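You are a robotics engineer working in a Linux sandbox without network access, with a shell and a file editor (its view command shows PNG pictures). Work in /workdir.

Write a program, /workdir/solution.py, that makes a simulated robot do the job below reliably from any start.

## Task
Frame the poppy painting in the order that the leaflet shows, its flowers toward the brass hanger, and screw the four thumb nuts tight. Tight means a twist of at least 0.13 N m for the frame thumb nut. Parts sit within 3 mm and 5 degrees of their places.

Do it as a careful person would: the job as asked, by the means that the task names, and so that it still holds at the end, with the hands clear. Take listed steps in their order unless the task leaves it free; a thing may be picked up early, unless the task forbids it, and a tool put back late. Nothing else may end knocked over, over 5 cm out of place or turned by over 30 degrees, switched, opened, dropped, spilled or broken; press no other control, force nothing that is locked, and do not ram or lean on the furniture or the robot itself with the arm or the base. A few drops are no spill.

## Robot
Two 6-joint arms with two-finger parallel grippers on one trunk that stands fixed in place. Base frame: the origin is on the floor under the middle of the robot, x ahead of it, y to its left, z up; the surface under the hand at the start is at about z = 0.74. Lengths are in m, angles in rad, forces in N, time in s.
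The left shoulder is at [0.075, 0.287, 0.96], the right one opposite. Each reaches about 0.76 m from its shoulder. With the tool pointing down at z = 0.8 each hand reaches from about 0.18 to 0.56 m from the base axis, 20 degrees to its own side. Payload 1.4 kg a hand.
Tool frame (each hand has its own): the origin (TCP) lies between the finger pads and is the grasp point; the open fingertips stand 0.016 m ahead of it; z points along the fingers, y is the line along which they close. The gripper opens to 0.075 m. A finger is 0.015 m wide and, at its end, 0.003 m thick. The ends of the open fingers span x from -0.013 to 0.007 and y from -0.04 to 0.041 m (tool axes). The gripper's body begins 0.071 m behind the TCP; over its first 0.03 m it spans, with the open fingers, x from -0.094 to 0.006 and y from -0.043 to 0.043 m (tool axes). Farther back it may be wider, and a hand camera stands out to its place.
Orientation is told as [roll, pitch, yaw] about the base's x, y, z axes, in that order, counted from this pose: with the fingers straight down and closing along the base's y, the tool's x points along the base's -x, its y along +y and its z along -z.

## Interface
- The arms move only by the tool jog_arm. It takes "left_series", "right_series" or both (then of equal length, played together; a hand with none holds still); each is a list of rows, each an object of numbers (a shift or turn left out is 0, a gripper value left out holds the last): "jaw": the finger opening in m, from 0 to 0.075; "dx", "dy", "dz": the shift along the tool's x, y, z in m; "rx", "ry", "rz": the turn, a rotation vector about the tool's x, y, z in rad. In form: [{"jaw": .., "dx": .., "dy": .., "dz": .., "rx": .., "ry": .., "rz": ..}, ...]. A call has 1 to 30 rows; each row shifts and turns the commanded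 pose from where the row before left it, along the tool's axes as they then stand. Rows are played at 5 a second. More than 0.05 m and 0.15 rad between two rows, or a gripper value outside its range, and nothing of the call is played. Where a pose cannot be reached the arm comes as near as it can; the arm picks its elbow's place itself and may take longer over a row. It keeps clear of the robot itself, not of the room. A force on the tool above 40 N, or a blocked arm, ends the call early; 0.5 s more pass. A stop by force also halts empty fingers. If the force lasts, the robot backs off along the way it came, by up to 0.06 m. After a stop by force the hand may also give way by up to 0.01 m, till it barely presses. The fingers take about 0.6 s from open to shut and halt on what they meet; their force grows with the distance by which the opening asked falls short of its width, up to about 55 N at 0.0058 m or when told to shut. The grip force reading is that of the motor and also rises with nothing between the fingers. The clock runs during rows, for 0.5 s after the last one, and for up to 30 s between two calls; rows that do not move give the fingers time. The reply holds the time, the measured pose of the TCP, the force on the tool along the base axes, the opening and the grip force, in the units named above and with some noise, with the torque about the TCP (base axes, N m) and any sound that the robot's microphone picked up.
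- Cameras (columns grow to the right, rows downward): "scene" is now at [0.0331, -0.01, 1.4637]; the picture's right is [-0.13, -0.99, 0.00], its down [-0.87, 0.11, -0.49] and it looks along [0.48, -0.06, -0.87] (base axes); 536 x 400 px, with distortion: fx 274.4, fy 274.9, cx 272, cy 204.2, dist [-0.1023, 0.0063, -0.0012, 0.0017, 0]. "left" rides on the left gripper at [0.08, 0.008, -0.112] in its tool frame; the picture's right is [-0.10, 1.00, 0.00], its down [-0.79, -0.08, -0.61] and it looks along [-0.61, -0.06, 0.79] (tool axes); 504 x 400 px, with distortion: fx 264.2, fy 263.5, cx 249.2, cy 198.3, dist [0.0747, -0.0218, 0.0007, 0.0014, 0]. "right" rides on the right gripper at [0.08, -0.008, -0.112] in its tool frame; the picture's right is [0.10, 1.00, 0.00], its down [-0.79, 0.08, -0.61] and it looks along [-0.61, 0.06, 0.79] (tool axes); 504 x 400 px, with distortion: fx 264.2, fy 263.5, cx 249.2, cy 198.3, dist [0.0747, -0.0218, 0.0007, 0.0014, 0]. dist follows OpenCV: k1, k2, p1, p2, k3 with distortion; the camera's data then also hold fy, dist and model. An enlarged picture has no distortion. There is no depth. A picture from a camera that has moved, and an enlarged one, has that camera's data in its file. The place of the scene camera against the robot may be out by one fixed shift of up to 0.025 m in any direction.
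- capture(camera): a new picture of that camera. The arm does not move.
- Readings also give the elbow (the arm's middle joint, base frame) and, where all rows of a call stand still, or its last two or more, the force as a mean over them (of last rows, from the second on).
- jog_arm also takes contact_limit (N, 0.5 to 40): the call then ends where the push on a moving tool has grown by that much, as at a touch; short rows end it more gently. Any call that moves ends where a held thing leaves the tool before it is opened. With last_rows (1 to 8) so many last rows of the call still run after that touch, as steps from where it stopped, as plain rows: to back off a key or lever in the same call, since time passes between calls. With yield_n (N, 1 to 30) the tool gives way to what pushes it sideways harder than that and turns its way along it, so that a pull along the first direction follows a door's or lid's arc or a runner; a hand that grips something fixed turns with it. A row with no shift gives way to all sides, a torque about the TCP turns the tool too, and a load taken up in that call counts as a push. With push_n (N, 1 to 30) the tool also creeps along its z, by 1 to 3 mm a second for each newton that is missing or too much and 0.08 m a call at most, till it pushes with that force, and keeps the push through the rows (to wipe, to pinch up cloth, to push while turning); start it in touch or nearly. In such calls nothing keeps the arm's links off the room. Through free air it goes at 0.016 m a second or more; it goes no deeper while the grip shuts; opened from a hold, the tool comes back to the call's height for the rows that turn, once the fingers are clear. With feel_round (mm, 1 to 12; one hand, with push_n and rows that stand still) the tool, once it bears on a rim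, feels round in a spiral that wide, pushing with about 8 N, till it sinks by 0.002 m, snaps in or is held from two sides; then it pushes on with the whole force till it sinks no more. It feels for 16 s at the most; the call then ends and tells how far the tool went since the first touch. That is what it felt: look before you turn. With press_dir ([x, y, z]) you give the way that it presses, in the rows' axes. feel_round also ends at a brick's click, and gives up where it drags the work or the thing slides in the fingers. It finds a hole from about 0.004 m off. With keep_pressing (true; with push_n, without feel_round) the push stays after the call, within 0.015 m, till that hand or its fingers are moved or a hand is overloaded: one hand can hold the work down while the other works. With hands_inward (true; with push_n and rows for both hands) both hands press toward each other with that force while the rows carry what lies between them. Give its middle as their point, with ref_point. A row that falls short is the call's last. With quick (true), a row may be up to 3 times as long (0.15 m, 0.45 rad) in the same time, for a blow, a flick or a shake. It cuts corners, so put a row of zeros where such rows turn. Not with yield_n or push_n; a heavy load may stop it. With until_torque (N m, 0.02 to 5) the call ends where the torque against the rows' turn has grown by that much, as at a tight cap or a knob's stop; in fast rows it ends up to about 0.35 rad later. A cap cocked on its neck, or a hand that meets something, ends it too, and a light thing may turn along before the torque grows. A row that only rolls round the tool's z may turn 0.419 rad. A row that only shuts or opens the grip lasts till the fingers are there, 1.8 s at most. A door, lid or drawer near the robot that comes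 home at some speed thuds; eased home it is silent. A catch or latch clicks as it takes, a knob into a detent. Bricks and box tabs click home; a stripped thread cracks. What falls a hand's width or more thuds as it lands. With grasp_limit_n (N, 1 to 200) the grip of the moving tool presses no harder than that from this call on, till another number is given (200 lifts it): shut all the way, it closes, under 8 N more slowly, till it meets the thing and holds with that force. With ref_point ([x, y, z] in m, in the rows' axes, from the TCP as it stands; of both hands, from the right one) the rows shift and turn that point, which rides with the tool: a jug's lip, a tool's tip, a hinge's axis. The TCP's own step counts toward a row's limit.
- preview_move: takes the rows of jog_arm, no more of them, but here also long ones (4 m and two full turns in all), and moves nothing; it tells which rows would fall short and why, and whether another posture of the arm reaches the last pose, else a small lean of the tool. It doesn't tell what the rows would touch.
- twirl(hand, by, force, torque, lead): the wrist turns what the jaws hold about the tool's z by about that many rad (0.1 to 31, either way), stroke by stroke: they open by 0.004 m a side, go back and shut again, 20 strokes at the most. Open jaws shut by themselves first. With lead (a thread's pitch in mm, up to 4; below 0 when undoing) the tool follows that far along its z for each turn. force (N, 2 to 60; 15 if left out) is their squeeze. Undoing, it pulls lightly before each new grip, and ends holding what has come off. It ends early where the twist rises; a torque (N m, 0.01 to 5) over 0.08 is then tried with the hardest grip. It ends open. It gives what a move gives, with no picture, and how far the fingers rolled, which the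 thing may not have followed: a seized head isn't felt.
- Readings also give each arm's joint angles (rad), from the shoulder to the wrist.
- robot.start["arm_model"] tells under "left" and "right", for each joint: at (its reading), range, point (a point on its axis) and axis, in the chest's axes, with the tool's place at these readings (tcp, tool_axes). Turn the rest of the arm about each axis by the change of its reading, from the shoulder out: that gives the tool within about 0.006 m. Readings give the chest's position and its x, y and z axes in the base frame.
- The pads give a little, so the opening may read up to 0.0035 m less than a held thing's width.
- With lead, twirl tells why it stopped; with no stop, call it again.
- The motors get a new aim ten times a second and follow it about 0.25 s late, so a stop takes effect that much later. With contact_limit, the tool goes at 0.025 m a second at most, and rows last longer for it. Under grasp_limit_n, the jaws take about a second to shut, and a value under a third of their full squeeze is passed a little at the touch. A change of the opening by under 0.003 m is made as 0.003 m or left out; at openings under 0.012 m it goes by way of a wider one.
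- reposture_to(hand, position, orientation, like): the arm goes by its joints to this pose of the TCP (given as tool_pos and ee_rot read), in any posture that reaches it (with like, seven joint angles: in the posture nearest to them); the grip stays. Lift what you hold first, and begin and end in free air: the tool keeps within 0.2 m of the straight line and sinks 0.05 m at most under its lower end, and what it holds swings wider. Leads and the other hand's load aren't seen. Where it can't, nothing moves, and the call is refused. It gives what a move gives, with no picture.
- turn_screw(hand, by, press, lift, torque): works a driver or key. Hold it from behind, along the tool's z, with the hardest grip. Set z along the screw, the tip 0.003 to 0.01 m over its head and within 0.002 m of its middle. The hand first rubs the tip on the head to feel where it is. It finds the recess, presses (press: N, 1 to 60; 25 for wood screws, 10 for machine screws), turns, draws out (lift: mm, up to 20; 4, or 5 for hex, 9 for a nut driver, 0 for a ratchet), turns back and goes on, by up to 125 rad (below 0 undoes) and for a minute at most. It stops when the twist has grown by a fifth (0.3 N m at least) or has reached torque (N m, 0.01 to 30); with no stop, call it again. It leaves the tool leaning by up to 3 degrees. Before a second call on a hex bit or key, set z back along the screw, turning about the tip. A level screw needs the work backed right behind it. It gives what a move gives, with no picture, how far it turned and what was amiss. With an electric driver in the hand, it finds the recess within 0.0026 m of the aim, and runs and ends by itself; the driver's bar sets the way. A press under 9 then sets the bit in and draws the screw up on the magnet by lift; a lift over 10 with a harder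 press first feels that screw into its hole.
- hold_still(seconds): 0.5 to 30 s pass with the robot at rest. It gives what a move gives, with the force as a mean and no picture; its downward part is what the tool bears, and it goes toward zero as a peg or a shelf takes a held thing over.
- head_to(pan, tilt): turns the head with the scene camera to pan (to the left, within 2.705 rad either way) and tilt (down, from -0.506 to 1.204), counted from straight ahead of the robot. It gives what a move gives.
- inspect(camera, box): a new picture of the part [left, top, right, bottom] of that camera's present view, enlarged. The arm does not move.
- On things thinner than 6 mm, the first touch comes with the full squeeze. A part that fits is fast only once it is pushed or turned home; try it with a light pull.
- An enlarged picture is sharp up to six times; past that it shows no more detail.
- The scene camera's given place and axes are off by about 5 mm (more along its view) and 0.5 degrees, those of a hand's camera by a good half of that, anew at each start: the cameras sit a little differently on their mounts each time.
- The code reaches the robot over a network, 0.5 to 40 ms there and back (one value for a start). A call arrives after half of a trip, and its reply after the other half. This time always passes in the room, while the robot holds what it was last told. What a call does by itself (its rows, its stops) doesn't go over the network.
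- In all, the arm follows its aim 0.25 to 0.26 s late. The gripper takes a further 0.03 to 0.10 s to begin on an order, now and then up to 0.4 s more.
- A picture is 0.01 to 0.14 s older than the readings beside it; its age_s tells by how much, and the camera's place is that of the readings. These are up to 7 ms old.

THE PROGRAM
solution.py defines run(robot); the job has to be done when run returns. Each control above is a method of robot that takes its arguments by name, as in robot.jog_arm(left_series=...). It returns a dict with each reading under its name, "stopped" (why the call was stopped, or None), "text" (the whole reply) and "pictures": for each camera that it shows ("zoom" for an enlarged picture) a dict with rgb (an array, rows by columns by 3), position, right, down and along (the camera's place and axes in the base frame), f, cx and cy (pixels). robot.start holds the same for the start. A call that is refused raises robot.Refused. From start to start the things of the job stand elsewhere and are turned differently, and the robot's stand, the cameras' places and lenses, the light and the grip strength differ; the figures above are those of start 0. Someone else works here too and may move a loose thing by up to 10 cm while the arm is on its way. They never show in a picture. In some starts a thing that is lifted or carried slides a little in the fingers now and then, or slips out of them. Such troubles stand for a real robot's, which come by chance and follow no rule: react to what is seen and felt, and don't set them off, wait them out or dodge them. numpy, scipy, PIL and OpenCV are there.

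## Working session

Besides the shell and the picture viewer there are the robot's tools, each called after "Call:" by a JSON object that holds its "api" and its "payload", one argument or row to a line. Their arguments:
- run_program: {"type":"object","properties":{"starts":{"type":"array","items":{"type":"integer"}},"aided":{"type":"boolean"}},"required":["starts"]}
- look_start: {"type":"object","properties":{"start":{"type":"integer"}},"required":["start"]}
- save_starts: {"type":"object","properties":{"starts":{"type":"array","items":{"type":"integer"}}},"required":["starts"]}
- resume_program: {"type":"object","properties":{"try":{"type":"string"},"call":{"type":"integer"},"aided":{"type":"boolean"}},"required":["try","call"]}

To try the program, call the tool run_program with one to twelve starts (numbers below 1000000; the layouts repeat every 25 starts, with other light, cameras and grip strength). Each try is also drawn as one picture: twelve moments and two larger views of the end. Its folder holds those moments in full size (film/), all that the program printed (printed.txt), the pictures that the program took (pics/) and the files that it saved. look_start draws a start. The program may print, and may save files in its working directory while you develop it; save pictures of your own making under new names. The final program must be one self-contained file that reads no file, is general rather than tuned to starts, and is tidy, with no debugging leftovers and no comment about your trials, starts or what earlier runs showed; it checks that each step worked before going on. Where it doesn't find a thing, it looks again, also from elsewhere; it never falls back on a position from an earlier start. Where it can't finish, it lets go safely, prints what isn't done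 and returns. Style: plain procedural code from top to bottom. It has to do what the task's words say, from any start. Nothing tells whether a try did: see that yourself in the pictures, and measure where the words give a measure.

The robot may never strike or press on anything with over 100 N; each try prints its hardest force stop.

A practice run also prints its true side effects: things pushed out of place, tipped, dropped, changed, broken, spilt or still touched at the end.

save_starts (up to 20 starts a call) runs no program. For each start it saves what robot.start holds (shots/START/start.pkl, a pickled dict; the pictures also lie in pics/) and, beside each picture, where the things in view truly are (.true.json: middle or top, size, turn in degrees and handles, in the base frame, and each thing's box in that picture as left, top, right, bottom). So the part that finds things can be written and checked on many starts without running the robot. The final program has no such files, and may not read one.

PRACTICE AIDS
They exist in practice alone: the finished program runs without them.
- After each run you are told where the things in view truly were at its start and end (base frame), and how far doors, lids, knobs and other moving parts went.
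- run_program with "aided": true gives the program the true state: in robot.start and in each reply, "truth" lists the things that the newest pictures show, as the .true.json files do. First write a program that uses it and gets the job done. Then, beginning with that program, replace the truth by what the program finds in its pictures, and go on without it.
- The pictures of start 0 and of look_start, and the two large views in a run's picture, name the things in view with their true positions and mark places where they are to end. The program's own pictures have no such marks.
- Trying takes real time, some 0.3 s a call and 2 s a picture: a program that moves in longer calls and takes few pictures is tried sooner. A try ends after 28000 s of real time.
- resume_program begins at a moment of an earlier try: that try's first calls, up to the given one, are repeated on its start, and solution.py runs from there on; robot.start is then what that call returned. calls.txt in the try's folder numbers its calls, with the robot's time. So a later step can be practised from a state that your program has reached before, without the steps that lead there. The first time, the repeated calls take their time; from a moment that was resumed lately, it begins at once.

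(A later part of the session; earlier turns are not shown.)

```bash
cd /workdir/dev && cat nut.py main.py
```

```text
# ---------------------------------------------------------------- the nuts

NUT_JAW, NUT_LEAN = 0.04, 0.26
HEADINGS = np.radians(np.arange(-150, 151, 5))
LEANS = (NUT_LEAN, 0.38, 0.5, 0.1, -0.05, 0.62, 0.74, 0.82, 0.88, 0.92, 0.95, 0.98)
SWINGS = {1: list(zip(LEANS, LEANS)), -1: [(-0.5, 0.9), (0.9, -0.5)],
          0: [(-0.2, 0.8), (0.1, 0.88), (0.7, -0.2), (0.4, -0.45), (0.9, 0.0), (-0.45, 0.5), (0.2, -0.5), (0.1, 0.1), (0.5, 0.5)]}
PITCH, FREE_TURNS, SEATED, MOST_TURNS = 0.0008, 5.2, 5.9, 12
TIGHT = 0.205


def nut_grips(foot, headings, lean):
    """Tool poses round a nut. The fingertips stay low, unless the hand leans so far that its camera needs the room."""
    R, higher = tool_axes(headings, lean), 0.05 * max(lean - 0.88, 0)
    corner = spin(2, headings) @ [0.0045 * lean + 0.4 * higher - 0.0068, 0, 0.0028 + higher + 0.011 * max(-lean, 0)]
    return pose(foot + corner - R @ [0.006, 0, TIP], R)


def foot_of(T):
    """The point under a nut from which its grips are reckoned."""
    return apply(T, NUT_MIDDLE) - (NUT_MIDDLE if T[2, 2] > -0.5 else NUT_H * UP - NUT_MIDDLE)


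def nut_pick(hand, name, things):
    """The best way to straddle a nut: its ease, the tool's pose, the width, and the leans to take and to set it down with.

    One that lies on its rim is taken along its axis, to be swung upright. Failing that it is taken by its faces.
    """
    T, best = W.parts[name]['T'], SimpleNamespace(score=0.0)
    headings, on_rim = bearing(hand, foot_of(T)) + HEADINGS, abs(T[2, 2]) < 0.5
    ahead, offsets = spin(2, headings)[..., 0], np.array([0, -1, 1, -2, 2])[:1 + 4 * on_rim, None] * 0.0022
    for lean, later in SWINGS[round(T[2, 2])]:
        low = nut_grips(foot_of(T) + offsets[..., None] * ahead, headings, lean)
        askew = (ahead @ T[:3, 2]) ** 2 / 2 if later == lean else on_rim - np.sign(later - lean) * ahead @ T[:3, 2]
        score = np.minimum(ease(hand, [(low, NUT_JAW, things), (shifted(low, 0.06 * UP), NUT_JAW, things)]), 1 - askew / 0.04)
        k = (np.minimum(score, 0.7) - 0.1 * np.abs(HEADINGS) - 10 * askew - 30 * np.abs(offsets)).argmax()
        if score.flat[k] > best.score:
            best = SimpleNamespace(score=score.flat[k], grip=low.reshape(-1, 4, 4)[k], lean=lean, later=later,
                                   width=NUT_H if on_rim and later == lean else 2 * NUT_R)
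        if best.score > 0.4:
            break
    return best


def widest_stroke(hand, foot, things):
    """The lean, and the first and last heading, of the longest turn that the hand can make round a nut."""
    headings, best = bearing(hand, foot) + HEADINGS, (0.0, 0.0, 0.0)
    for lean in LEANS[:3]:
        able = ease(hand, [(nut_grips(foot, headings, lean), NUT_JAW, things)]) > 0.15
        for first, last in np.flatnonzero(np.diff(np.r_[0, able, 0])).reshape(-1, 2):
            if headings[last - 1] - headings[first] > best[1] - best[2] + 0.3:
                best = (lean, headings[last - 1], headings[first])
    return best


def see_nut(hand, T, reach):
    """How far a nut is from a pose, as the hand's camera shows it. None if it does not show.

    The top of an upright nut also tells its distance, unless it is seen from a low angle.
    """
    top = apply(T, NUT_H * UP)
    view = enlarge(hand, top + SQUARE * (reach + 0.012))
    ray = top - view['T'][:3, 3]
    rough, score = match_nut(view, [T], reach)
    if T[2, 2] < 0.5 or -ray[2] < 0.33 * norm(ray):
        trail('nut outline', gap(T, rough)[:3] * 1000, score=score, views=[view], things=([part('nut', rough)], []))
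        return gap(T, rough)[:3] if score > 0.55 else None
    near = apply(rough, NUT_H * UP) if reach > 0.01 else top
    seen, clarity = find_nut(view, find_nut(view, near, min(reach, 0.008))[0], 0.004)
    trail('nut seen', (seen - top) * 1000, clarity=clarity, score=score, views=[view], things=([part('nut', pose(seen - NUT_H * UP))], []))
    return seen - top if clarity > 0.7 and norm(seen - top) < reach + 0.012 else None


def sight_nut(hand, T, reach):
    """Make the hand's pose agree with a nut's. Returns whether the nut shows."""
    shift = see_nut(hand, T, reach)
    if shift is not None:
        W.arms[hand].fix = pose(-shift) @ W.arms[hand].fix
    return shift is not None


def straddle(hand, T, grip):
    """Bring the open fingers down to a grip, on either side of a nut at the pose T."""
    use(hand)
    travel(hand, shifted(grip, 0.065 * UP), NUT_JAW)
    if not sight_nut(hand, T, 0.02):
        raise Setback('a nut is not where it was')
    for height in (0.016, 0.002):
        line(hand, shifted(grip, height * UP), 0.007)
        take_up_miss(hand, 0.8)
        sight_nut(hand, T, 0.008)
    line(hand, grip, 0.003)
    trail('straddle', miss_of(hand, grip) * 1000)


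def touch_down(hand, T):
    """Lower the tool to a pose and on, until what it holds bears on something."""
    line(hand, T, 0.003)
    heights = [tool(hand)[2, 3]]
    while len(heights) < 3 or heights[-3] - heights[-1] > 0.0018:
        if len(heights) > 9:
            raise Setback('the nut meets nothing where it is put down')
        rise(hand, -0.003, 0.002)
        heights.append(tool(hand)[2, 3])
        trail('down', (heights[-2] - heights[-1]) * 1000)


def lift_nut(hand, name, pick):
    arm = W.arms[hand]
    straddle(hand, W.parts[name]['T'], pick.grip)
    grasp(hand, pick.width, 25)
    load = inv(tool(hand)) @ W.parts[name]['T']
    arm.load = (name, shifted(load, [0, -apply(load, NUT_MIDDLE)[1], 0]))
    rise(hand, 0.05)


def fetch(hand, name, pick):
    """Bring a nut to a free place within easy reach. A change of the lean turns it toward upright on the way."""
    things = obstacles([name])
    places = np.r_[place_of(name)[:2], TABLE] + lattice((0.35, 0.025), (0.25, 0.025), (0, 1))
    places = places[(np.abs(reach_to(hand, places) - 0.44) < 0.08) & (np.abs(places[:, 1]) < 0.4)]
    places = places[distance(places + 0.005 * UP, things, 0.05) > 0.035][:, None]
    turns = np.arange(-3, 4) * 0.5
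    headings = np.array([bearing(hand, place[0]) + turns for place in places])
    score = ease(hand, [(shifted(nut_grips(places, headings, angle), up * UP), NUT_JAW, things)
                        for angle in (pick.later, NUT_LEAN) for up in (0, 0.06)])
    merit = np.minimum(score, 0.6) - norm(places - place_of(name), axis=-1) - 0.05 * np.abs(turns)
    i, j = np.unravel_index(merit.argmax(), merit.shape)
    trail('FETCH', name, pick.lean, pick.later, places[i] * 1000, turns[j], score[i, j])
    if score[i, j] <= 0:
        raise Setback('there is no room to put a nut down')
    lift_nut(hand, name, pick)
    grip = nut_grips(places[i, 0], headings[i, j], pick.later)
    travel(hand, shifted(grip, 0.04 * UP))
    touch_down(hand, shifted(grip, 0.005 * UP))
    W.arms[hand].load = None
    set_jaw(hand, NUT_JAW, 3)
    rise(hand, 0.06)
    survey()


def take_nut(hand):
    """Pick up a loose nut. Those near the frame go first, as they would be in the way."""
    for _ in range(6):
        picks = {name: nut_pick(hand, name, obstacles([name])) for name in loose_nuts()}
        names = [name for name in picks if picks[name].score > 0]
        if not names:
            raise Setback('no loose nut is within reach')
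        name = min(names, key=lambda name: (picks[name].lean != NUT_LEAN) + norm(place_of(name) - place_of('back')))
        trail('NUT', name, place_of(name) * 1000, W.parts[name]['T'][:3, 2], picks[name].score, picks[name].lean, picks[name].later)
        if picks[name].lean == NUT_LEAN:
            return lift_nut(hand, name, picks[name])
        fetch(hand, name, picks[name])
    raise Setback('a nut could not be set upright within easy reach')


def measure_nut(hand):
    """See how the held nut sits in the fingers, taking its height as known. Returns how far it has moved there."""
    arm = W.arms[hand]
    name, shift = arm.load[0], see_nut(hand, pose(place_of(arm.load[0])), 0.008)
    if shift is None:
        return 0.0
    ray = place_of(name) + NUT_H * UP + shift - (tool(hand) @ arm.camera)[:3, 3]
    shift -= ray * shift[2] / ray[2]
    W.parts[name]['T'] = pose(place_of(name) + shift)
    hold(hand, name)
    trail('nut in hand', shift * 1000)
    return norm(shift)


def stud_approach(hand, k, B, things):
    """The ease of bringing a nut to a stud, the heading for it and the way from there to a spot on the frame."""
    foot = apply(B, SQUARE[k] * [STUD_X, STUD_Y, 0] + FRAME_TOP * UP)
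    besides = (SQUARE[k] * [[-0.03, -0.003, 0], [-0.003, -0.03, 0]]) @ B[:3, :3].T
    headings = bearing(hand, foot) + HEADINGS
    low = nut_grips(foot, headings, NUT_LEAN)
    score = ease(hand, [(shifted(low, up * UP + aside), NUT_JAW, things) for up in (0.005, 0.045) for aside in (0, besides[:, None])])
    i, j = np.unravel_index((np.minimum(score, 0.7) - 0.1 * np.abs(HEADINGS)).argmax(), score.shape)
    return score[i, j], headings[j], besides[i]


def put_nut(hand, k):
    """Touch the frame with the held nut to learn its height, then slip it over a stud and let go."""
    arm, seen = W.arms[hand], [False]
    name, (_, heading, beside) = arm.load[0], stud_approach(hand, k, W.parts['back']['T'], obstacles(['back'] + held()))
    R, ahead = tool_axes(heading, NUT_LEAN), rz(heading)[:, 0]

    def over(height, aside):
        return pose(stud(k, height) + aside - R @ arm.load[1][:3, 3], R)

    def foot():
        """The height of the nut's foot. Under pressure the links take up a sixth of what the readings fall short."""
        return place_of(name)[2] - TABLE + (tool(hand)[2, 3] - intended(hand)[2, 3]) / 6

    def sight_stud():
        view = enlarge(hand, stud(k) + SQUARE * 0.03)
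        shift, score = find_pin(view, stud(k), STUD_R, STUD_H - FRAME_TOP, 0.009)
        trail('pin', shift * 1000, score=score, views=[view], things=([dict(W.parts['back'], T=shifted(W.parts['back']['T'], shift))], []))
        seen.append(score > 0.6)
        if seen[-1]:
            arm.fix = pose(-shift) @ arm.fix

    def learn_height():
        line(hand, over(STUD_H + 0.015, beside), 0.008)
        line(hand, over(FRAME_TOP + 0.012, beside), 0.008)
        take_up_miss(hand)
        touch_down(hand, over(FRAME_TOP, beside))
        trail('touch', (foot() - FRAME_TOP) * 1000, (tool(hand)[2, 3] - intended(hand)[2, 3]) * 1000)
        arm.fix = pose((FRAME_TOP - foot()) * UP) @ arm.fix
        line(hand, over(STUD_H + 0.015, beside), 0.008)

    travel(hand, over(STUD_H + 0.025, beside))
    for along in 0.0004 + 0.0012 * np.array([0, 1, -1, 0, 2, -2, 0.5, -0.5, 1.5, -1.5]):
        def goal():
            return over(STUD_H + 0.017, along * ahead)

        def miss():
            return norm(miss_of(hand, goal(), arm.load[1][:3, 3])[:2]) if seen[-1] else 1.0

        if not seen[-1]:
            first_sight(hand, 'back')
        if measure_nut(hand) > 0.0015 or not seen[-1]:
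            learn_height()
        settle(hand, goal, 0.012 * UP, lambda: miss() < 0.0006, sight_stud)
        trail('over stud', miss_of(hand, goal(), arm.load[1][:3, 3]) * 1000)
        if miss() > 0.002:
            continue
        carry_loads()
        rise(hand, STUD_H - 0.011 - foot(), 0.003)
        trail('ON STUD', round(along, 4), (foot() - STUD_H) * 1000, (place_of(name) - stud(k, STUD_H)) * 1000)
        true_nut(stud(k), k)
        if -0.0082 < foot() - STUD_H < -0.003:
            break
        rise(hand, 0.025, 0.008)
    else:
        put_back(hand)
        raise Setback('the nut does not go over its stud')
    arm.load = None
    set_jaw(hand, NUT_JAW, 3)
    del W.parts[name]
    rise(hand, 0.03)


def screw(hand, k):
    """Run a nut down in light strokes. Then turn it with the hardest grip, bit by bit, until the wrist feels it tight."""
    arm = W.arms[hand]
    lean, first, last = widest_stroke(hand, stud(k), obstacles(['back']))
    trail('SCREW', k, lean, first, last)
    if first - last < 1.0:
        raise Setback('there is no room to turn a nut')
    marks, shifts = np.linspace(last, first, 4), np.zeros((4, 3))

    def foot():
        return stud(k) + UP * max(0.005 - PITCH * W.turned.get(k, 0) / (2 * np.pi), 0)

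    def sweep(start, end, step, jaw=None, lower=0.0):
        headings = np.linspace(start, end, int(abs(end - start) / step) + 2)[1:]
        feet = foot() - lower * UP + np.column_stack([np.interp(headings, marks, shift) for shift in shifts.T])
        return through(hand, nut_grips(feet, headings, lean), jaw, quick=step > 0.12)

    def look(i):
        shift = see_nut(hand, pose(foot() + shifts[i]), 0.008)
        return np.zeros(3) if shift is None else shift

    def twist():
        """How much more the wrist feels than in free turning. A high value is read three times."""
        felt = [arm.twist - np.clip(np.median(free), 0.05, 0.12)]
        free.append(arm.twist)
        while felt[0] > TIGHT - 0.05 and len(felt) < 3:
            set_jaw(hand, 0.0, 1)
            felt.append(felt[0] + arm.twist - free[-1])
        trail('TURN', k, '%.2f' % (W.turned[k] / 2 / np.pi), now, twist=arm.twist, rise=np.array(felt), jaw=arm.jaw)
        return np.mean(felt)

    straddle(hand, pose(foot()), nut_grips(foot(), marks[1], lean))
    W.turned.setdefault(k, 0.0)
    note_nuts()
    for i, j in ((1, 0), (0, 2), (2, 3)):
        sweep(marks[i], marks[j], 0.3)
        shifts[j] += look(j)
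    trail('shifts', shifts.ravel() * 1000)
    now, free, twists = first, [0.08], [0.0] * 8
    while k not in W.tight:
        if W.turned[k] > MOST_TURNS * 2 * np.pi:
            del W.turned[k]
            note_nuts()
            raise Setback('a nut has not caught its thread')
        if now < first:
            sweep(now, first, 0.36, NUT_JAW)
            shifts += look(3)
        hard = W.turned[k] > FREE_TURNS * 2 * np.pi - 0.5
        grasp(hand, 2 * NUT_R, 200 if hard else 8)
        now, stop = first, None
        while now > last + 0.05 and k not in W.tight and not stop:
            step = 2 * np.pi if not hard else 0.3 if W.turned[k] < SEATED * 2 * np.pi else 0.16
            step = min(step, now - last)
            stop = sweep(now, now - step, 0.1 if hard else 0.3, lower=0.002 * (W.turned[k] == 0))
            now, W.turned[k] = now - step, W.turned[k] + step
            twists.append(twist() if hard else 0.0)
            if twists[-1] > TIGHT or min(twists[-4:]) > TIGHT - 0.05:
                W.tight.append(k)
            elif min(twists[-8:]) > 0.07:
                raise Setback('the frame turns along with a nut')
        set_jaw(hand, NUT_JAW, 2)
        true_nut(stud(k), k)
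    rise(hand, 0.05)


def fasten(hand):
    """Put a nut on one more stud and screw it tight. If no bare stud or no nut can be got at, slide the frame first."""
    bare = [k for k in range(4) if k not in W.tight]

    def stroke(k, B):
        foot, things = apply(B, SQUARE[k] * [STUD_X, STUD_Y, 0] + FRAME_TOP * UP), obstacles(['back'] + held())
        _, first, last = widest_stroke(hand, foot, things)
        return (first - last) * (stud_approach(hand, k, B, things)[0] > 0.25)

    def blocked(B):
        """For each loose nut, whether the hand cannot get at it."""
        frame = [dict(W.parts['back'], T=B)]
        return [nut_pick(hand, name, obstacles([name, 'back']) + frame).score <= 0 for name in loose_nuts()]

    def ending(poses):
        far = np.maximum(reach_to(hand, apply_each(poses, SQUARE[bare] * [STUD_X, STUD_Y, 0])) - 0.5, 0)
        nuts = apply_each(inv(poses), np.reshape([place_of(name) for name in loose_nuts()], (-1, 3)))
        room = norm(np.maximum(np.abs(nuts[..., :2]) - [FRAME_X, FRAME_Y], 0), axis=-1)
        return 20 * far.min(-1) + np.minimum(6 * far, 0.25 + far).sum(-1) + 8 * np.maximum(0.06 - room, 0).sum(-1)

    started, B = [k for k in bare if k in W.turned], W.parts['back']['T']
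    if not (started or held()) and (max(stroke(k, B) for k in bare) < 2.4 or all(blocked(B))):
        slide_back(ending, lambda B: 0.05 * sum(4 - stroke(k, B) for k in bare) + 0.5 * np.mean(blocked(B) or 0))
    k = max(started or bare, key=lambda k: stroke(k, W.parts['back']['T']))
    if not started:
        if not held():
            take_nut(hand)
        mark(f'nut{len(W.tight)}_held')
        put_nut(hand, k)
        mark(f'nut{len(W.tight)}_on')
    screw(hand, k)
    mark(f'nut{len(W.tight) - 1}_tight')


# ---------------------------------------------------------------- the job

LOOKOUTS = np.array([(0.40, 0.2, 0, 0.2, 0), (0.42, 0.08, -0.9, 0.55, 0), (0.34, 0.12, 0.2, 0.1, -0.9),
                     (0.48, 0.2, 0.1, 0.6, 0.6)])


def calibrate(hand):
    """Learn where an arm truly is from four looks at the table."""
    arm, s, looks = W.arms[hand], SIDE[hand], []
    use(hand)
    for x, y, heading, lean, roll in LOOKOUTS + [0, 0, 0, 0.1, 0] * np.array(W.setbacks % 3):
        travel(hand, pose([x, s * y, 0.9], tool_axes(s * heading, lean, s * roll)), OPEN)
        set_jaw(hand, OPEN, 1)
        looks.append((capture(hand), arm.q.copy(), arm.slack))
    find_fingertips(hand, [look[0] for look in looks])
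    blind = finger_mask(dict(arm.whole, T=arm.camera), np.eye(4), arm.jaw)
    for view, arm.q, arm.slack in looks:
        arm.fix = np.eye(4)
        locate(hand, dict(view, blind=blind), wide=0.09 if arm.notes else 0.16)
    trail('MODEL', hand, len(arm.notes), np.degrees(arm.model[:6]), arm.model[6:] * 1000)
    if len(arm.notes) < 2:
        raise Setback(f'the {hand} camera does not find the parts')


def insist(step, *arguments):
    """Carry out a step. After a setback, look at the table anew and try again."""
    for attempt in range(5):
        try:
            if attempt:
                for hand in SIDE:
                    back_off(hand)
            if attempt and step is not survey:
                survey()
            return step(*arguments)
        except (Setback, W.robot.Refused) as trouble:
            print('Setback:', trouble)
            trail('SETBACK', trouble)
            mark(f'setback{W.setbacks}')
            W.setbacks += 1
    raise Setback('five tries in a row have failed')


def give_up(hand):
    try:
        put_back(hand)
        park(hand)
    except (Setback, W.robot.Refused) as trouble:
        print('Setback:', trouble)


def work():
    for name in LAYERS:
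        if name not in W.laid:
            insist(stack, name)
    while len(W.tight) < 4:
        insist(survey)
        insist(fasten, 'right')
    for hand in SIDE:
        park(hand)


def run(robot):
    robot = Spy(robot)
    vars(W).update(robot=robot, arms={hand: new_arm(robot.start, hand) for hand in SIDE}, parts={}, room=[],
                   scene_fix=np.eye(4), last='right', touched=set(), laid=[], turned={}, tight=[], setbacks=0)
    try:
        insist(survey)
        for hand in SIDE:
            insist(calibrate, hand)
        mark('ready')
        insist(place_back)
        mark('placed')
        work()
        print('The painting is framed and the four nuts are tight.')
    except Setback as trouble:
        for hand in SIDE:
            give_up(hand)
        print(f'Stopped: {trouble}. Not laid:', ', '.join(n for n in LAYERS if n not in W.laid) or 'nothing',
              f'- nuts not tight: {4 - len(W.tight)}.')
    trail('END', W.laid, W.tight, W.setbacks)
```

```bash
cd /workdir/dev && cat ctl.py act.py
```

```text
# ---------------------------------------------------------------- where the hands truly are
# The readings come from the motors. Each arm's joint offsets, sag and the shift of its base are learnt
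# from what its camera sees of the parts.

W = SimpleNamespace()
PLAY = np.radians(0.2)
RUN_UP = np.array([0.022, 0.014, 0.018, 0.018, 0.018, 0.018])
MODEL_MEAN = np.r_[np.zeros(6), 0.002, 0.002, 0.003, 0.003, np.zeros(5), PLAY]
MODEL_SPREAD = np.r_[0.01, 0.02, 0.02, 0.05, 0.04, 0.05, 0.001, 0.002, 0.01, 0.01, 0.015, 0.015, 0.008, 0.005, 0.005, 0.001]
FINGERTIP = np.array([0.004, 0.0022, 0.0168])
OPEN = 0.075


class Setback(Exception):
    """A step did not work. It may be tried again after a new look at the table."""


def new_arm(reply, hand):
    q, whole = np.delete(reply[hand + '_joint angles'], 2), view_of(reply['pictures'][hand])
    return SimpleNamespace(q=q, aim=q.copy(), goal=q.copy(), way=np.zeros(6), bias=np.zeros(6), slack=0.0, jaw=OPEN,
                           twist=0.0, model=MODEL_MEAN.copy(), notes=[], fix=np.eye(4), whole=whole,
                           camera=inv(read_pose(reply, hand)) @ whole['T'], load=None, taken=None, parked=False,
                           adrift=False)


def note_readings(reply):
    for hand, arm in W.arms.items():
        q = np.delete(reply[hand + '_joint angles'], 2)
        J = jacobian(hand, q) * np.array([1, 1, 1, 0.3, 0.3, 0.3])[:, None]
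        miss = gap(forward(hand, q), read_pose(reply, hand)) * [1, 1, 1, 0.3, 0.3, 0.3]
        q = q + np.linalg.solve(J.T @ J + 0.003 * np.eye(6), J.T @ miss)
        arm.q, arm.jaw, arm.twist = q, reply[hand + '_gripper_width'], reply[hand + '_moment'][2]
    return reply


def weight_torques(hand, q):
    T, points, axes = chain(hand, q)
    weights = [((points[1] + points[2]) / 2, 12, 1), ((points[2] + points[3]) / 2, 10, 2), (points[4], 7, 3),
               (apply(T, [-0.03, 0, -0.1]), 7, 4)]
    torque = np.zeros(6)
    for place, weight, last in weights:
        arms = place - points[:last + 1]
        torque[:last + 1] += weight * (arms[:, 0] * axes[:last + 1, 1] - arms[:, 1] * axes[:last + 1, 0])
    return torque


def joint_errors(hand, q, slack, model):
    return model[:6] + np.r_[model[15] * slack, model[6:10] * weight_torques(hand, q)[1:5], 0]


def lag(hand, q):
    """How far friction holds each sliding joint behind its aim."""
    return np.array([0.0045, 0.002 + 0.0012 * abs(weight_torques(hand, q)[1]), 0.0068, 0.0085, 0.0083, 0.0077])


def base_error(hand, model):
    return about(shoulder(hand), turn([model[13], model[14], 0]), model[10:13])


def modelled(hand, q, slack, model):
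    return base_error(hand, model) @ forward(hand, q + joint_errors(hand, q, slack, model))


def tool(hand):
    """The best knowledge of the tool's true pose."""
    arm = W.arms[hand]
    return arm.fix @ modelled(hand, arm.q, arm.slack, arm.model)


def joints_for(hand, T, slack=0.0):
    """The readings at which the tool truly has this pose, and their margin to the limits."""
    arm = W.arms[hand]
    true, margin = inverse(hand, inv(arm.fix @ base_error(hand, arm.model)) @ T)
    q = true - joint_errors(hand, true - arm.model[:6], slack, arm.model)
    return q, min(margin, (q - LIMITS[:, 0]).min(), (LIMITS[:, 1] - q).min(), 0.5 * (q[2] - FORE_BEND - 0.05))


def learn(hand, seen, covariance):
    """Take in a sighting of the tool's true pose, with its covariance about the TCP."""
    arm = W.arms[hand]
    floor = np.diag(np.array([0.0007] * 3 + [0.002] * 3) ** 2)
    note = (arm.q.copy(), arm.slack, seen, np.linalg.cholesky(np.linalg.inv(covariance + floor)).T)
    if len(arm.notes) < 24:
        arm.notes.append(note)

        def misses(x):
            model = MODEL_MEAN + x * MODEL_SPREAD
            return np.concatenate([x] + [w @ gap(modelled(hand, q, slack, model), T) for q, slack, T, w in arm.notes])

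        fit = least_squares(misses, (arm.model - MODEL_MEAN) / MODEL_SPREAD, loss='soft_l1', f_scale=2.5, max_nfev=4)
        arm.model = MODEL_MEAN + fit.x * MODEL_SPREAD


# ---------------------------------------------------------------- looking with the hands

def finger_mask(view, T, jaw):
    """The part of a hand camera's picture that the gripper covers."""
    mask = np.zeros(view['rgb'].shape[:2], np.uint8)
    solids = [[[x, y, z] for x in (0.008, -0.09) for y in (-0.062, 0.062) for z in (-0.066, -0.1)]]
    for s in (1, -1):
        slices = [(0.0185, -0.005, 0.004), (-0.01, -0.018, 0.0115), (-0.05, -0.05, 0.03), (-0.071, -0.085, 0.03)]
        rings = [[[x, s * (jaw / 2 + y), z] for x in (back, 0.006) for y in (-0.001, thick)] for z, back, thick in slices]
        solids += [a + b for a, b in zip(rings, rings[1:])]
    for solid in solids:
        corners = np.clip(project(view, apply(T, solid)), -4000, 4000)
        cv2.fillConvexPoly(mask, cv2.convexHull(corners.astype(np.int32)), 1)
    return cv2.dilate(mask, np.ones((3, 3))).astype(np.float32)


def hand_view(hand, picture):
    arm, T = W.arms[hand], tool(hand)
    view = dict(view_of(picture), T=T @ arm.camera)
    view['blind'] = finger_mask(view, T, arm.jaw)
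    return view


def capture(hand):
    return hand_view(hand, W.robot.capture(camera=hand)['pictures'][hand])


def enlarge(camera, points, margin=0.0):
    """An enlarged picture of the part of a camera's view that holds the points."""
    view = W.scene if camera == 'scene' else dict(W.arms[camera].whole, T=tool(camera) @ W.arms[camera].camera)
    uv, size = project(view, np.atleast_2d(points)), np.array(view['rgb'].shape[1::-1])
    low, high = np.clip(uv.min(0), 0, size), np.clip(uv.max(0), 0, size)
    half = size * np.clip(((high - low) / size).max() * (0.5 + margin), 1 / 12, 0.5)
    middle = np.clip((low + high) / 2, half, size - half)
    sides = [int(a) for a in np.r_[middle - half, middle + half]]
    picture = W.robot.inspect(camera=camera, box=sides)['pictures']['zoom']
    return dict(view_of(picture), T=view['T']) if camera == 'scene' else hand_view(camera, picture)


def find_fingertips(hand, views):
    """Correct the camera's place on the hand by where the open fingertips stand in its pictures."""
    arm = W.arms[hand]
    view = dict(views[0], T=arm.camera, rgb=np.max([v['rgb'] for v in views], 0))
    across, along = np.meshgrid(np.arange(0.024, 0.056, 0.0002), np.arange(0.034, -0.014, -0.0002))
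    rows, misses = [0.07 * np.eye(3)], [np.zeros(3)]
    for s in (1, -1):
        plane = np.stack([np.full_like(across, FINGERTIP[0]), s * across, along], -1)
        light = sample(view['rgb'], project(view, plane))[..., 0] ** GAMMA
        dark = np.percentile(light, 4)
        labels = cv2.connectedComponents((light < dark + 0.12 * (np.median(light) - dark)).astype(np.uint8))[1]
        core = labels == np.bincount(labels[-1][labels[-1] > 0], minlength=1).argmax()
        ground = cv2.dilate(light, np.ones((17, 17)))
        finger = core | (cv2.dilate(core.astype(np.uint8), np.ones((11, 11))) > 0) & (light < (dark + ground) / 2)
        top = np.nonzero(finger.any(1))[0].min()
        seen = np.array([FINGERTIP[0], s * across[top:top + 12][finger[top:top + 12]].mean(), along[top, 0]])
        ray = (seen - arm.camera[:3, 3]) / norm(seen - arm.camera[:3, 3])
        rows.append(np.eye(3) - np.outer(ray, ray))
        misses.append(rows[-1] @ (FINGERTIP * [1, s, 1] + [0, s * arm.jaw / 2, 0] - seen))
    rows, misses = np.vstack(rows), np.concatenate(misses)
    shift = np.linalg.lstsq(rows, misses, rcond=None)[0]
    trail('tips', hand, shift * 1000, norm(rows @ shift - misses) * 1000)
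    if norm(rows @ shift - misses) > 0.0016:
        raise Setback(f'the {hand} camera does not show its fingertips clearly')
    arm.camera = shifted(arm.camera, shift)


def scenery(but=()):
    return [thing for name, thing in W.parts.items() if name not in but]


def held():
    return [arm.load[0] for arm in W.arms.values() if arm.load]


def carry_loads():
    for hand, arm in W.arms.items():
        if arm.load:
            W.parts[arm.load[0]]['T'] = tool(hand) @ arm.load[1]


def locate(hand, view, names=None, wide=0.0):
    """Find the hand's true pose from the named parts in its picture. wide is the angle by which it may be out.

    Returns the share of their outline that shows, or 0. A wide look at all parts also teaches the arm's model.
    """
    arm, study, rough = W.arms[hand], wide and not names, wide > 0.05
    carry_loads()
    names = [n for n in names or W.parts if n not in held() and W.parts[n]['kind'] != 'rest']
    movers, others, T = [W.parts[n] for n in names], scenery(names), tool(hand)

    def seen_from(T):
        if arm.load:
            W.parts[arm.load[0]]['T'] = T @ arm.load[1]
        return dict(view, T=T @ arm.camera)

    if wide:
        turns = [(0, 1)] * 3 + [(wide, 0.013), (wide, 0.013), (wide * 0.8, 0.03)]
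        T = inv(best_motion(seen_from(T), movers, others, T @ arm.camera, turns, 3)) @ T
        spread, reaches = ((0.02, 0.05), (14, 10, 6)) if rough else ((0.0035, 0.008), (10, 6))
        T = inv(align([seen_from(T)], movers, others, T[:3, 3], np.repeat(spread, 3), reaches)[0]) @ T
    spread = np.repeat([0.003, 0.02 if rough else 0.006], 3)
    motion, share, count, covariance = align([seen_from(T)], movers, others, T[:3, 3], spread, (7, 4, 3, 2))
    T = inv(motion) @ T
    seen = share > 0.5 and count > (100 if study else 30) or share > 0.62 and count > 15 and not wide
    seen &= rough or norm(gap(tool(hand), T)[:3]) < 0.016 and norm(gap(tool(hand), T)[3:]) < 0.045
    trail('locate', hand, share=share, count=count, off=gap(tool(hand), T) * 1000, views=[seen_from(T)], things=(movers, others))
    if seen:
        if study:
            learn(hand, T, covariance)
        arm.fix = T @ inv(modelled(hand, arm.q, arm.slack, arm.model))
    carry_loads()
    return share * seen


# ---------------------------------------------------------------- moving

def row_between(A, B):
    D = inv(A) @ B
    return dict(zip(('dx', 'dy', 'dz', 'rx', 'ry', 'rz'), np.r_[D[:3, 3], turn_of(D[:3, :3])].tolist()))


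def play(hand, aims, jaw=None, **options):
    """Send the arm through joint aims, one row each. Returns why it was stopped, or None."""
    arm = W.arms[hand]
    for first in range(0, len(aims), 30):
        chunk = [arm.aim] + list(aims[first:first + 30])
        poses = [forward(hand, q) for q in chunk]
        rows = [row_between(a, b) for a, b in zip(poses, poses[1:])]
        if jaw is not None:
            for row, width in zip(rows, np.broadcast_to(jaw, len(aims))[first:]):
                row['jaw'] = float(width)
        reply = note_readings(W.robot.jog_arm(**{hand + '_series': rows}, **options))
        arm.aim, arm.parked = chunk[-1], False
        stop = reply['stopped'] or ('out of reach' if 'out of reach' in reply['text'] else '')
        if stop:
            trail('stopped', hand, why=reply['stopped'] or [line for line in reply['text'].splitlines() if 'out of reach' in line])
            arm.aim, arm.goal, arm.way, arm.bias, arm.adrift = arm.q.copy(), arm.q.copy(), np.zeros(6), np.zeros(6), True
            break
    carry_loads()
    if arm.load and 'left the tool' in stop:
        name, arm.load = arm.load[0], None
        raise Setback(f'the {name} slipped out of the fingers')
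    return stop


def renew_aim(hand):
    """After a stop, make sure from which pose the robot counts the next rows. For free air only."""
    arm = W.arms[hand]
    T = forward(hand, arm.aim)
    try:
        note_readings(W.robot.reposture_to(hand=hand, position=T[:3, 3].tolist(), like=np.insert(arm.aim, 2, 0).tolist(),
                                           orientation=Rotation.from_matrix(T[:3, :3] @ DOWN).as_euler('xyz').tolist()))
        arm.adrift = False
    except W.robot.Refused as reason:
        print('The aim could not be renewed:', reason)


def follow(hand, path, jaw=None, **options):
    """Lead the joints along a path of readings, each aimed ahead by what its friction holds it back."""
    arm = W.arms[hand]
    aims, mark = [], arm.goal.copy()
    longest = np.array([0.045, 0.135]) * (2.9 if options.get('quick') else 1)
    for q in path:
        moving = (q - mark) * arm.way > 0
        moving |= np.abs(q - mark) > 0.003
        arm.way, mark = np.where(moving, np.sign(q - mark), arm.way), np.where(moving, q, mark)
        aim, last = mark + arm.bias + lag(hand, mark) * arm.way, aims[-1] if aims else arm.aim
        step = gap(forward(hand, last), forward(hand, aim))
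        count = int((norm(step.reshape(2, 3), axis=1) / longest).max()) + 1
        aims += [last + (aim - last) * (k + 1) / count for k in range(count)]
    arm.goal, arm.slack = mark, -arm.way[0]
    if np.ndim(jaw):
        jaw = np.interp(np.linspace(0, 1, len(aims)), np.linspace(0, 1, len(jaw)), jaw)
    return play(hand, aims, jaw, **options)


def take_up_miss(hand, share=1.0):
    """In free air, what the joints fell short by is added to their later aims."""
    arm = W.arms[hand]
    arm.bias = np.clip(arm.bias + share * (arm.goal - arm.q), -0.04, 0.04)
    arm.goal = arm.aim - arm.bias - lag(hand, arm.goal) * arm.way


def intended(hand):
    arm = W.arms[hand]
    return arm.fix @ modelled(hand, arm.goal, arm.slack, arm.model)


def through(hand, poses, jaw=None, **options):
    """Move the tool through true poses, one row each."""
    arm = W.arms[hand]
    path, slack, last = [], arm.slack, arm.goal
    for T in poses:
        q = joints_for(hand, T, slack)[0]
        if abs(q[0] - last[0]) > 0.003:
            slack, last = -np.sign(q[0] - last[0]), q
            q = joints_for(hand, T, slack)[0]
        path.append(q)
    return follow(hand, path, jaw, **options)


def steps(A, B, step):
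    d = gap(A, B)
    count = int(max(norm(d[:3]) / step, norm(d[3:]) / (4 * step))) + 1
    return [blend(A, B, (k + 1) / count) for k in range(count)]


def line(hand, T, step=0.02, jaw=None, **options):
    """Move the tool straight to a true pose."""
    return through(hand, steps(intended(hand), T, step), jaw, **options)


def miss_of(hand, T, point=(0, 0, 0)):
    now = tool(hand)
    return np.r_[apply(T, point) - apply(now, point), gap(now, T)[3:]]


def settle(hand, goal, back, near_enough, look=None, tries=5):
    """Come to goal() from the side of back, look, and come again with a better aim until near_enough().

    Every joint arrives sliding, and the same way each time, which makes the arrival repeatable.
    """
    arm = W.arms[hand]
    stroke = joints_for(hand, goal())[0] - joints_for(hand, shifted(goal(), back))[0]
    way = np.where(np.abs(stroke) > 0.002, np.sign(stroke), np.where(arm.way < 0, -1.0, 1.0))
    run_up = np.maximum(RUN_UP - np.abs(stroke), 0) * way
    q = joints_for(hand, goal(), -way[0])[0]
    for attempt in range(tries):
        path = [q - s * stroke for s in (0.5, 1.0) if attempt]
        path += [q - stroke - s * run_up for s in (1.0, 1.0, 0.6, 0.3, 0.0)]
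        count = 4 + int(norm(back) / 0.008)
        if follow(hand, path + [q - stroke * (1 - (k + 1) / count) ** 1.4 for k in range(count)]):
            return False
        if look:
            look()
        done = near_enough()
        if done:
            break
        q = q + (0.6 if attempt else 1.0) * (joints_for(hand, goal(), -way[0])[0] - arm.q)
    take_up_miss(hand)
    return done


def set_jaw(hand, width, rows=2, **options):
    return play(hand, [W.arms[hand].aim] * rows, width, **options)


# ---------------------------------------------------------------- going about

PARK = {'left': pose([0.21, 0.35, 1.0], tool_axes(0.3, 0.25)), 'right': pose([0.19, -0.47, 1.0], tool_axes(-0.9, 0.25))}


def obstacles(but=()):
    return scenery(but) + W.room


def corners_of(name):
    boxes = solids(W.parts[name])
    return np.array(list(itertools.product(*zip(boxes[:, :3].min(0), boxes[:, 3:].max(0)))))


def place_of(name):
    return W.parts[name]['T'][:3, 3]


def bearing(hand, point):
    return np.arctan2(*(point - shoulder(hand))[1::-1])


def reach_to(hand, points):
    return norm((points - shoulder(hand))[..., :2], axis=-1)


def way_to(hand, T):
    """A swing by the joints to a pose, raised on the way as far as hand and load need to pass over things."""
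    arm = W.arms[hand]
    start, end = arm.goal, joints_for(hand, T)[0]
    rough = [forward(hand, start + (end - start) * s) for s in np.linspace(0, 1, 9)]
    length = sum(max(norm(gap(a, b)[:3]), 0.33 * norm(gap(a, b)[3:])) for a, b in zip(rough, rough[1:]))
    share = np.linspace(0, 1, int(length / (0.025 if arm.load else 0.035)) + 4)
    eased = 0.5 * share + 0.5 * share ** 2 * (3 - 2 * share)
    poses = np.array([modelled(hand, start + (end - start) * s, 0, arm.model) for s in eased])
    points = hand_points(arm.jaw)
    things = obstacles(arm.load[:1] if arm.load else ()) + [dict(STAND, T=shifted(base_error(hand, arm.model), [0.01, 0, 0]))]
    if arm.load:
        low, high = corners_of(arm.load[0])[[0, -1]]
        spread = np.stack(np.meshgrid(*[np.linspace(a, b, n) for a, b, n in zip(low, high, (11, 9, 2))]), -1)
        points = np.vstack([points, apply(arm.load[1], spread.reshape(-1, 3))])
    X = apply_each(poses, points)
    lifts = np.arange(0, 0.16, 0.015)
    room = np.array([np.minimum(distance(X + lift * UP, things), X[..., 2] + lift - TABLE - 0.015).min(1) for lift in lifts])
    wanted = np.minimum(0.018, np.interp(share, [0, 0.25, 0.75, 1], [room[0, 0], 0.018, 0.018, room[0, -1]]))
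    lift = lifts[np.minimum(room - wanted + 0.001, 0).argmax(0)]
    lift = np.array([(lift - 0.015 * np.abs(np.arange(len(lift)) - k)).max() for k in range(len(lift))])
    path = [joints_for(hand, shifted(P, up * UP))[0] for P, up in zip(poses, lift)]
    path += [joints_for(hand, shifted(T, up * UP))[0] for up in np.arange(lift[-1] - 0.015, -0.001, -0.015)]
    trail('travel', hand, T[:3, 3] * 1000, lift=lift.max(), room=(room - wanted).max(0).min(), margin=joints_for(hand, T)[1])
    return path


def travel(hand, T, jaw=None):
    arm = W.arms[hand]
    arm.fix = np.eye(4)
    for _ in range(2):
        if arm.adrift:
            renew_aim(hand)
        stop = follow(hand, way_to(hand, T), jaw)
        if stop != 'out of reach':
            break
    if stop:
        raise Setback(f'the {hand} arm was stopped on its way')
    take_up_miss(hand, 0.6)


def rise(hand, height, step=0.012):
    line(hand, shifted(intended(hand), height * UP), step)


def park(hand, aside=0.0):
    """Take a hand out of the scene camera's way. One that holds something only turns aside."""
    arm, T = W.arms[hand], tool(hand)
    if arm.load:
        angle = (0.45 if hand == 'left' else -0.6) * abs(aside) - 0.6 * (hand == 'right') - bearing(hand, T[:3, 3])
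        travel(hand, about(shoulder(hand), rz(angle), max(0.86 - T[2, 3], 0) * UP) @ T)
    elif aside or not arm.parked:
        travel(hand, about(shoulder(hand), rz(SIDE[hand] * aside)) @ PARK[hand], OPEN)
        arm.parked = not aside


def use(hand):
    park('left' if hand == 'right' else 'right')
    W.last = hand


def located(hand, view):
    """A hand's picture, with the camera where it is now known to be."""
    return dict(view, T=tool(hand) @ W.arms[hand].camera)


def fit_part(name, T, views, spread, reaches, pivot=(0, 0, 0)):
    """Lay a part's outline on the pictures, from a pose. spread holds how far it may move along and about its own axes."""
    axes = np.kron(np.eye(2), T[:3, :3])
    covariance = axes @ np.diag(np.maximum(spread, 1e-5) ** 2) @ axes.T
    motion, share, count, _ = align(views, [dict(W.parts[name], T=T)], scenery([name]), apply(T, pivot), covariance, reaches)
    return SimpleNamespace(T=motion @ T, share=share, count=count)


def accept(name, fit, views):
    """Take a fit for a part's pose if enough of the outline was found. Returns that share, or 0."""
    trail('refit', name, gap(W.parts[name]['T'], fit.T) * 1000, share=fit.share, count=fit.count, views=views, things=([dict(W.parts[name], T=fit.T)], scenery([name])))
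    if fit.share < 0.4 or fit.count < 20:
        return 0.0
    W.parts[name]['T'] = fit.T
    return fit.share


def refit(name, views, spread, reaches=(8, 5, 3, 2), pivot=(0, 0, 0)):
    return accept(name, fit_part(name, W.parts[name]['T'], views, spread, reaches, pivot), views)


def seek(name, view, axes, spans, blur=3):
    """The pose of a part that fits a picture best, out of six ranges along and about the axes of a pose."""
    return best_motion(view, [W.parts[name]], scenery([name]), axes, spans, blur) @ W.parts[name]['T']


def sight(hand, name):
    """Look with a hand's camera, and make the hand's pose agree with a part's."""
    view = capture(hand)
    locate(hand, view, [name])
    return located(hand, view)


def first_sight(hand, name):
    """After a journey, find the hand's pose among all parts and make sure that this one is still there."""
    arm, thing, view = W.arms[hand], W.parts[name], capture(hand)
    before, spread = (arm.fix, thing['T']), [0.005, 0.005, 0, 0, 0, 0.04]
    if not locate(hand, view, wide=0.04):
        locate(hand, view)
    refit(name, [located(hand, view)], spread, (12, 8, 5, 3))
    share = locate(hand, view, [name])
    if share < 0.75:
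        first, (arm.fix, thing['T']) = (arm.fix, thing['T']), before
        carry_loads()
        shown = outline(located(hand, view), [thing], scenery([name]))[0]
        axes = pose(shown.mean(0) if len(shown) else place_of(name), thing['T'][:3, :3])
        thing['T'] = seek(name, located(hand, view), axes, [(0.024, 0.003)] * 2 + [(0, 1)] * 3 + [(0.19, 0.03)])
        refit(name, [located(hand, view)], spread, (10, 6, 4, 3), apply(inv(thing['T']), axes[:3, 3]))
        if locate(hand, view, [name]) < max(share + 0.05, 0.6):
            arm.fix, thing['T'] = first
            carry_loads()
            if not share:
                raise Setback(f'the {name} is not where it was')
        else:
            trail('SOUGHT', name, gap(before[1], thing['T']) * 1000)
    return located(hand, view)


def hold(hand, name):
    W.arms[hand].load = (name, inv(tool(hand)) @ W.parts[name]['T'])


def grasp(hand, width, force):
    """Shut the fingers on something of this width."""
    arm = W.arms[hand]
    set_jaw(hand, 0.0, 6, grasp_limit_n=force)
    arm.taken = tool(hand)
    trail('jaw', arm.jaw, width, _T['last'][hand + '_grip_force'])
    if not -0.004 < arm.jaw - width < 0.003:
        raise Setback('the fingers did not close on the part')


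def grip_border(hand, name, T, width, force):
    """Come down over a border, to the tool pose T in the part's axes, and take hold of it."""
    def over(height=0.014):
        return shifted(W.parts[name]['T'] @ T, height * UP)

    use(hand)
    travel(hand, over(0.045), width + 0.01)
    first_sight(hand, name)
    settle(hand, over, 0.02 * UP, lambda: norm(miss_of(hand, over())[:2]) < 0.002, lambda: sight(hand, name), 3)
    W.touched.add(name)
    line(hand, over(0), 0.004)
    trail('at grip', miss_of(hand, over(0)) * 1000)
    grasp(hand, width, force)
    hold(hand, name)


def back_off(hand):
    """Open an empty hand a little and take it up, away from whatever it touches."""
    arm = W.arms[hand]
    if arm.load and arm.load[0] == 'back':
        arm.load = None
    if not arm.load and tool(hand)[2, 3] < 0.84:
        set_jaw(hand, min(max(arm.jaw + 0.012, PINCH_JAW), OPEN), 3)
        line(hand, intended(hand) @ pose([0, 0, -0.025]), 0.005)
    if tool(hand)[2, 3] < 0.84:
        rise(hand, 0.85 - tool(hand)[2, 3])


def put_back(hand):
    """Put what a hand holds down where it was taken."""
    arm = W.arms[hand]
    back_off(hand)
    if arm.load:
        travel(hand, shifted(arm.taken, 0.04 * UP))
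        line(hand, arm.taken, 0.005)
        arm.load = None
        back_off(hand)
```

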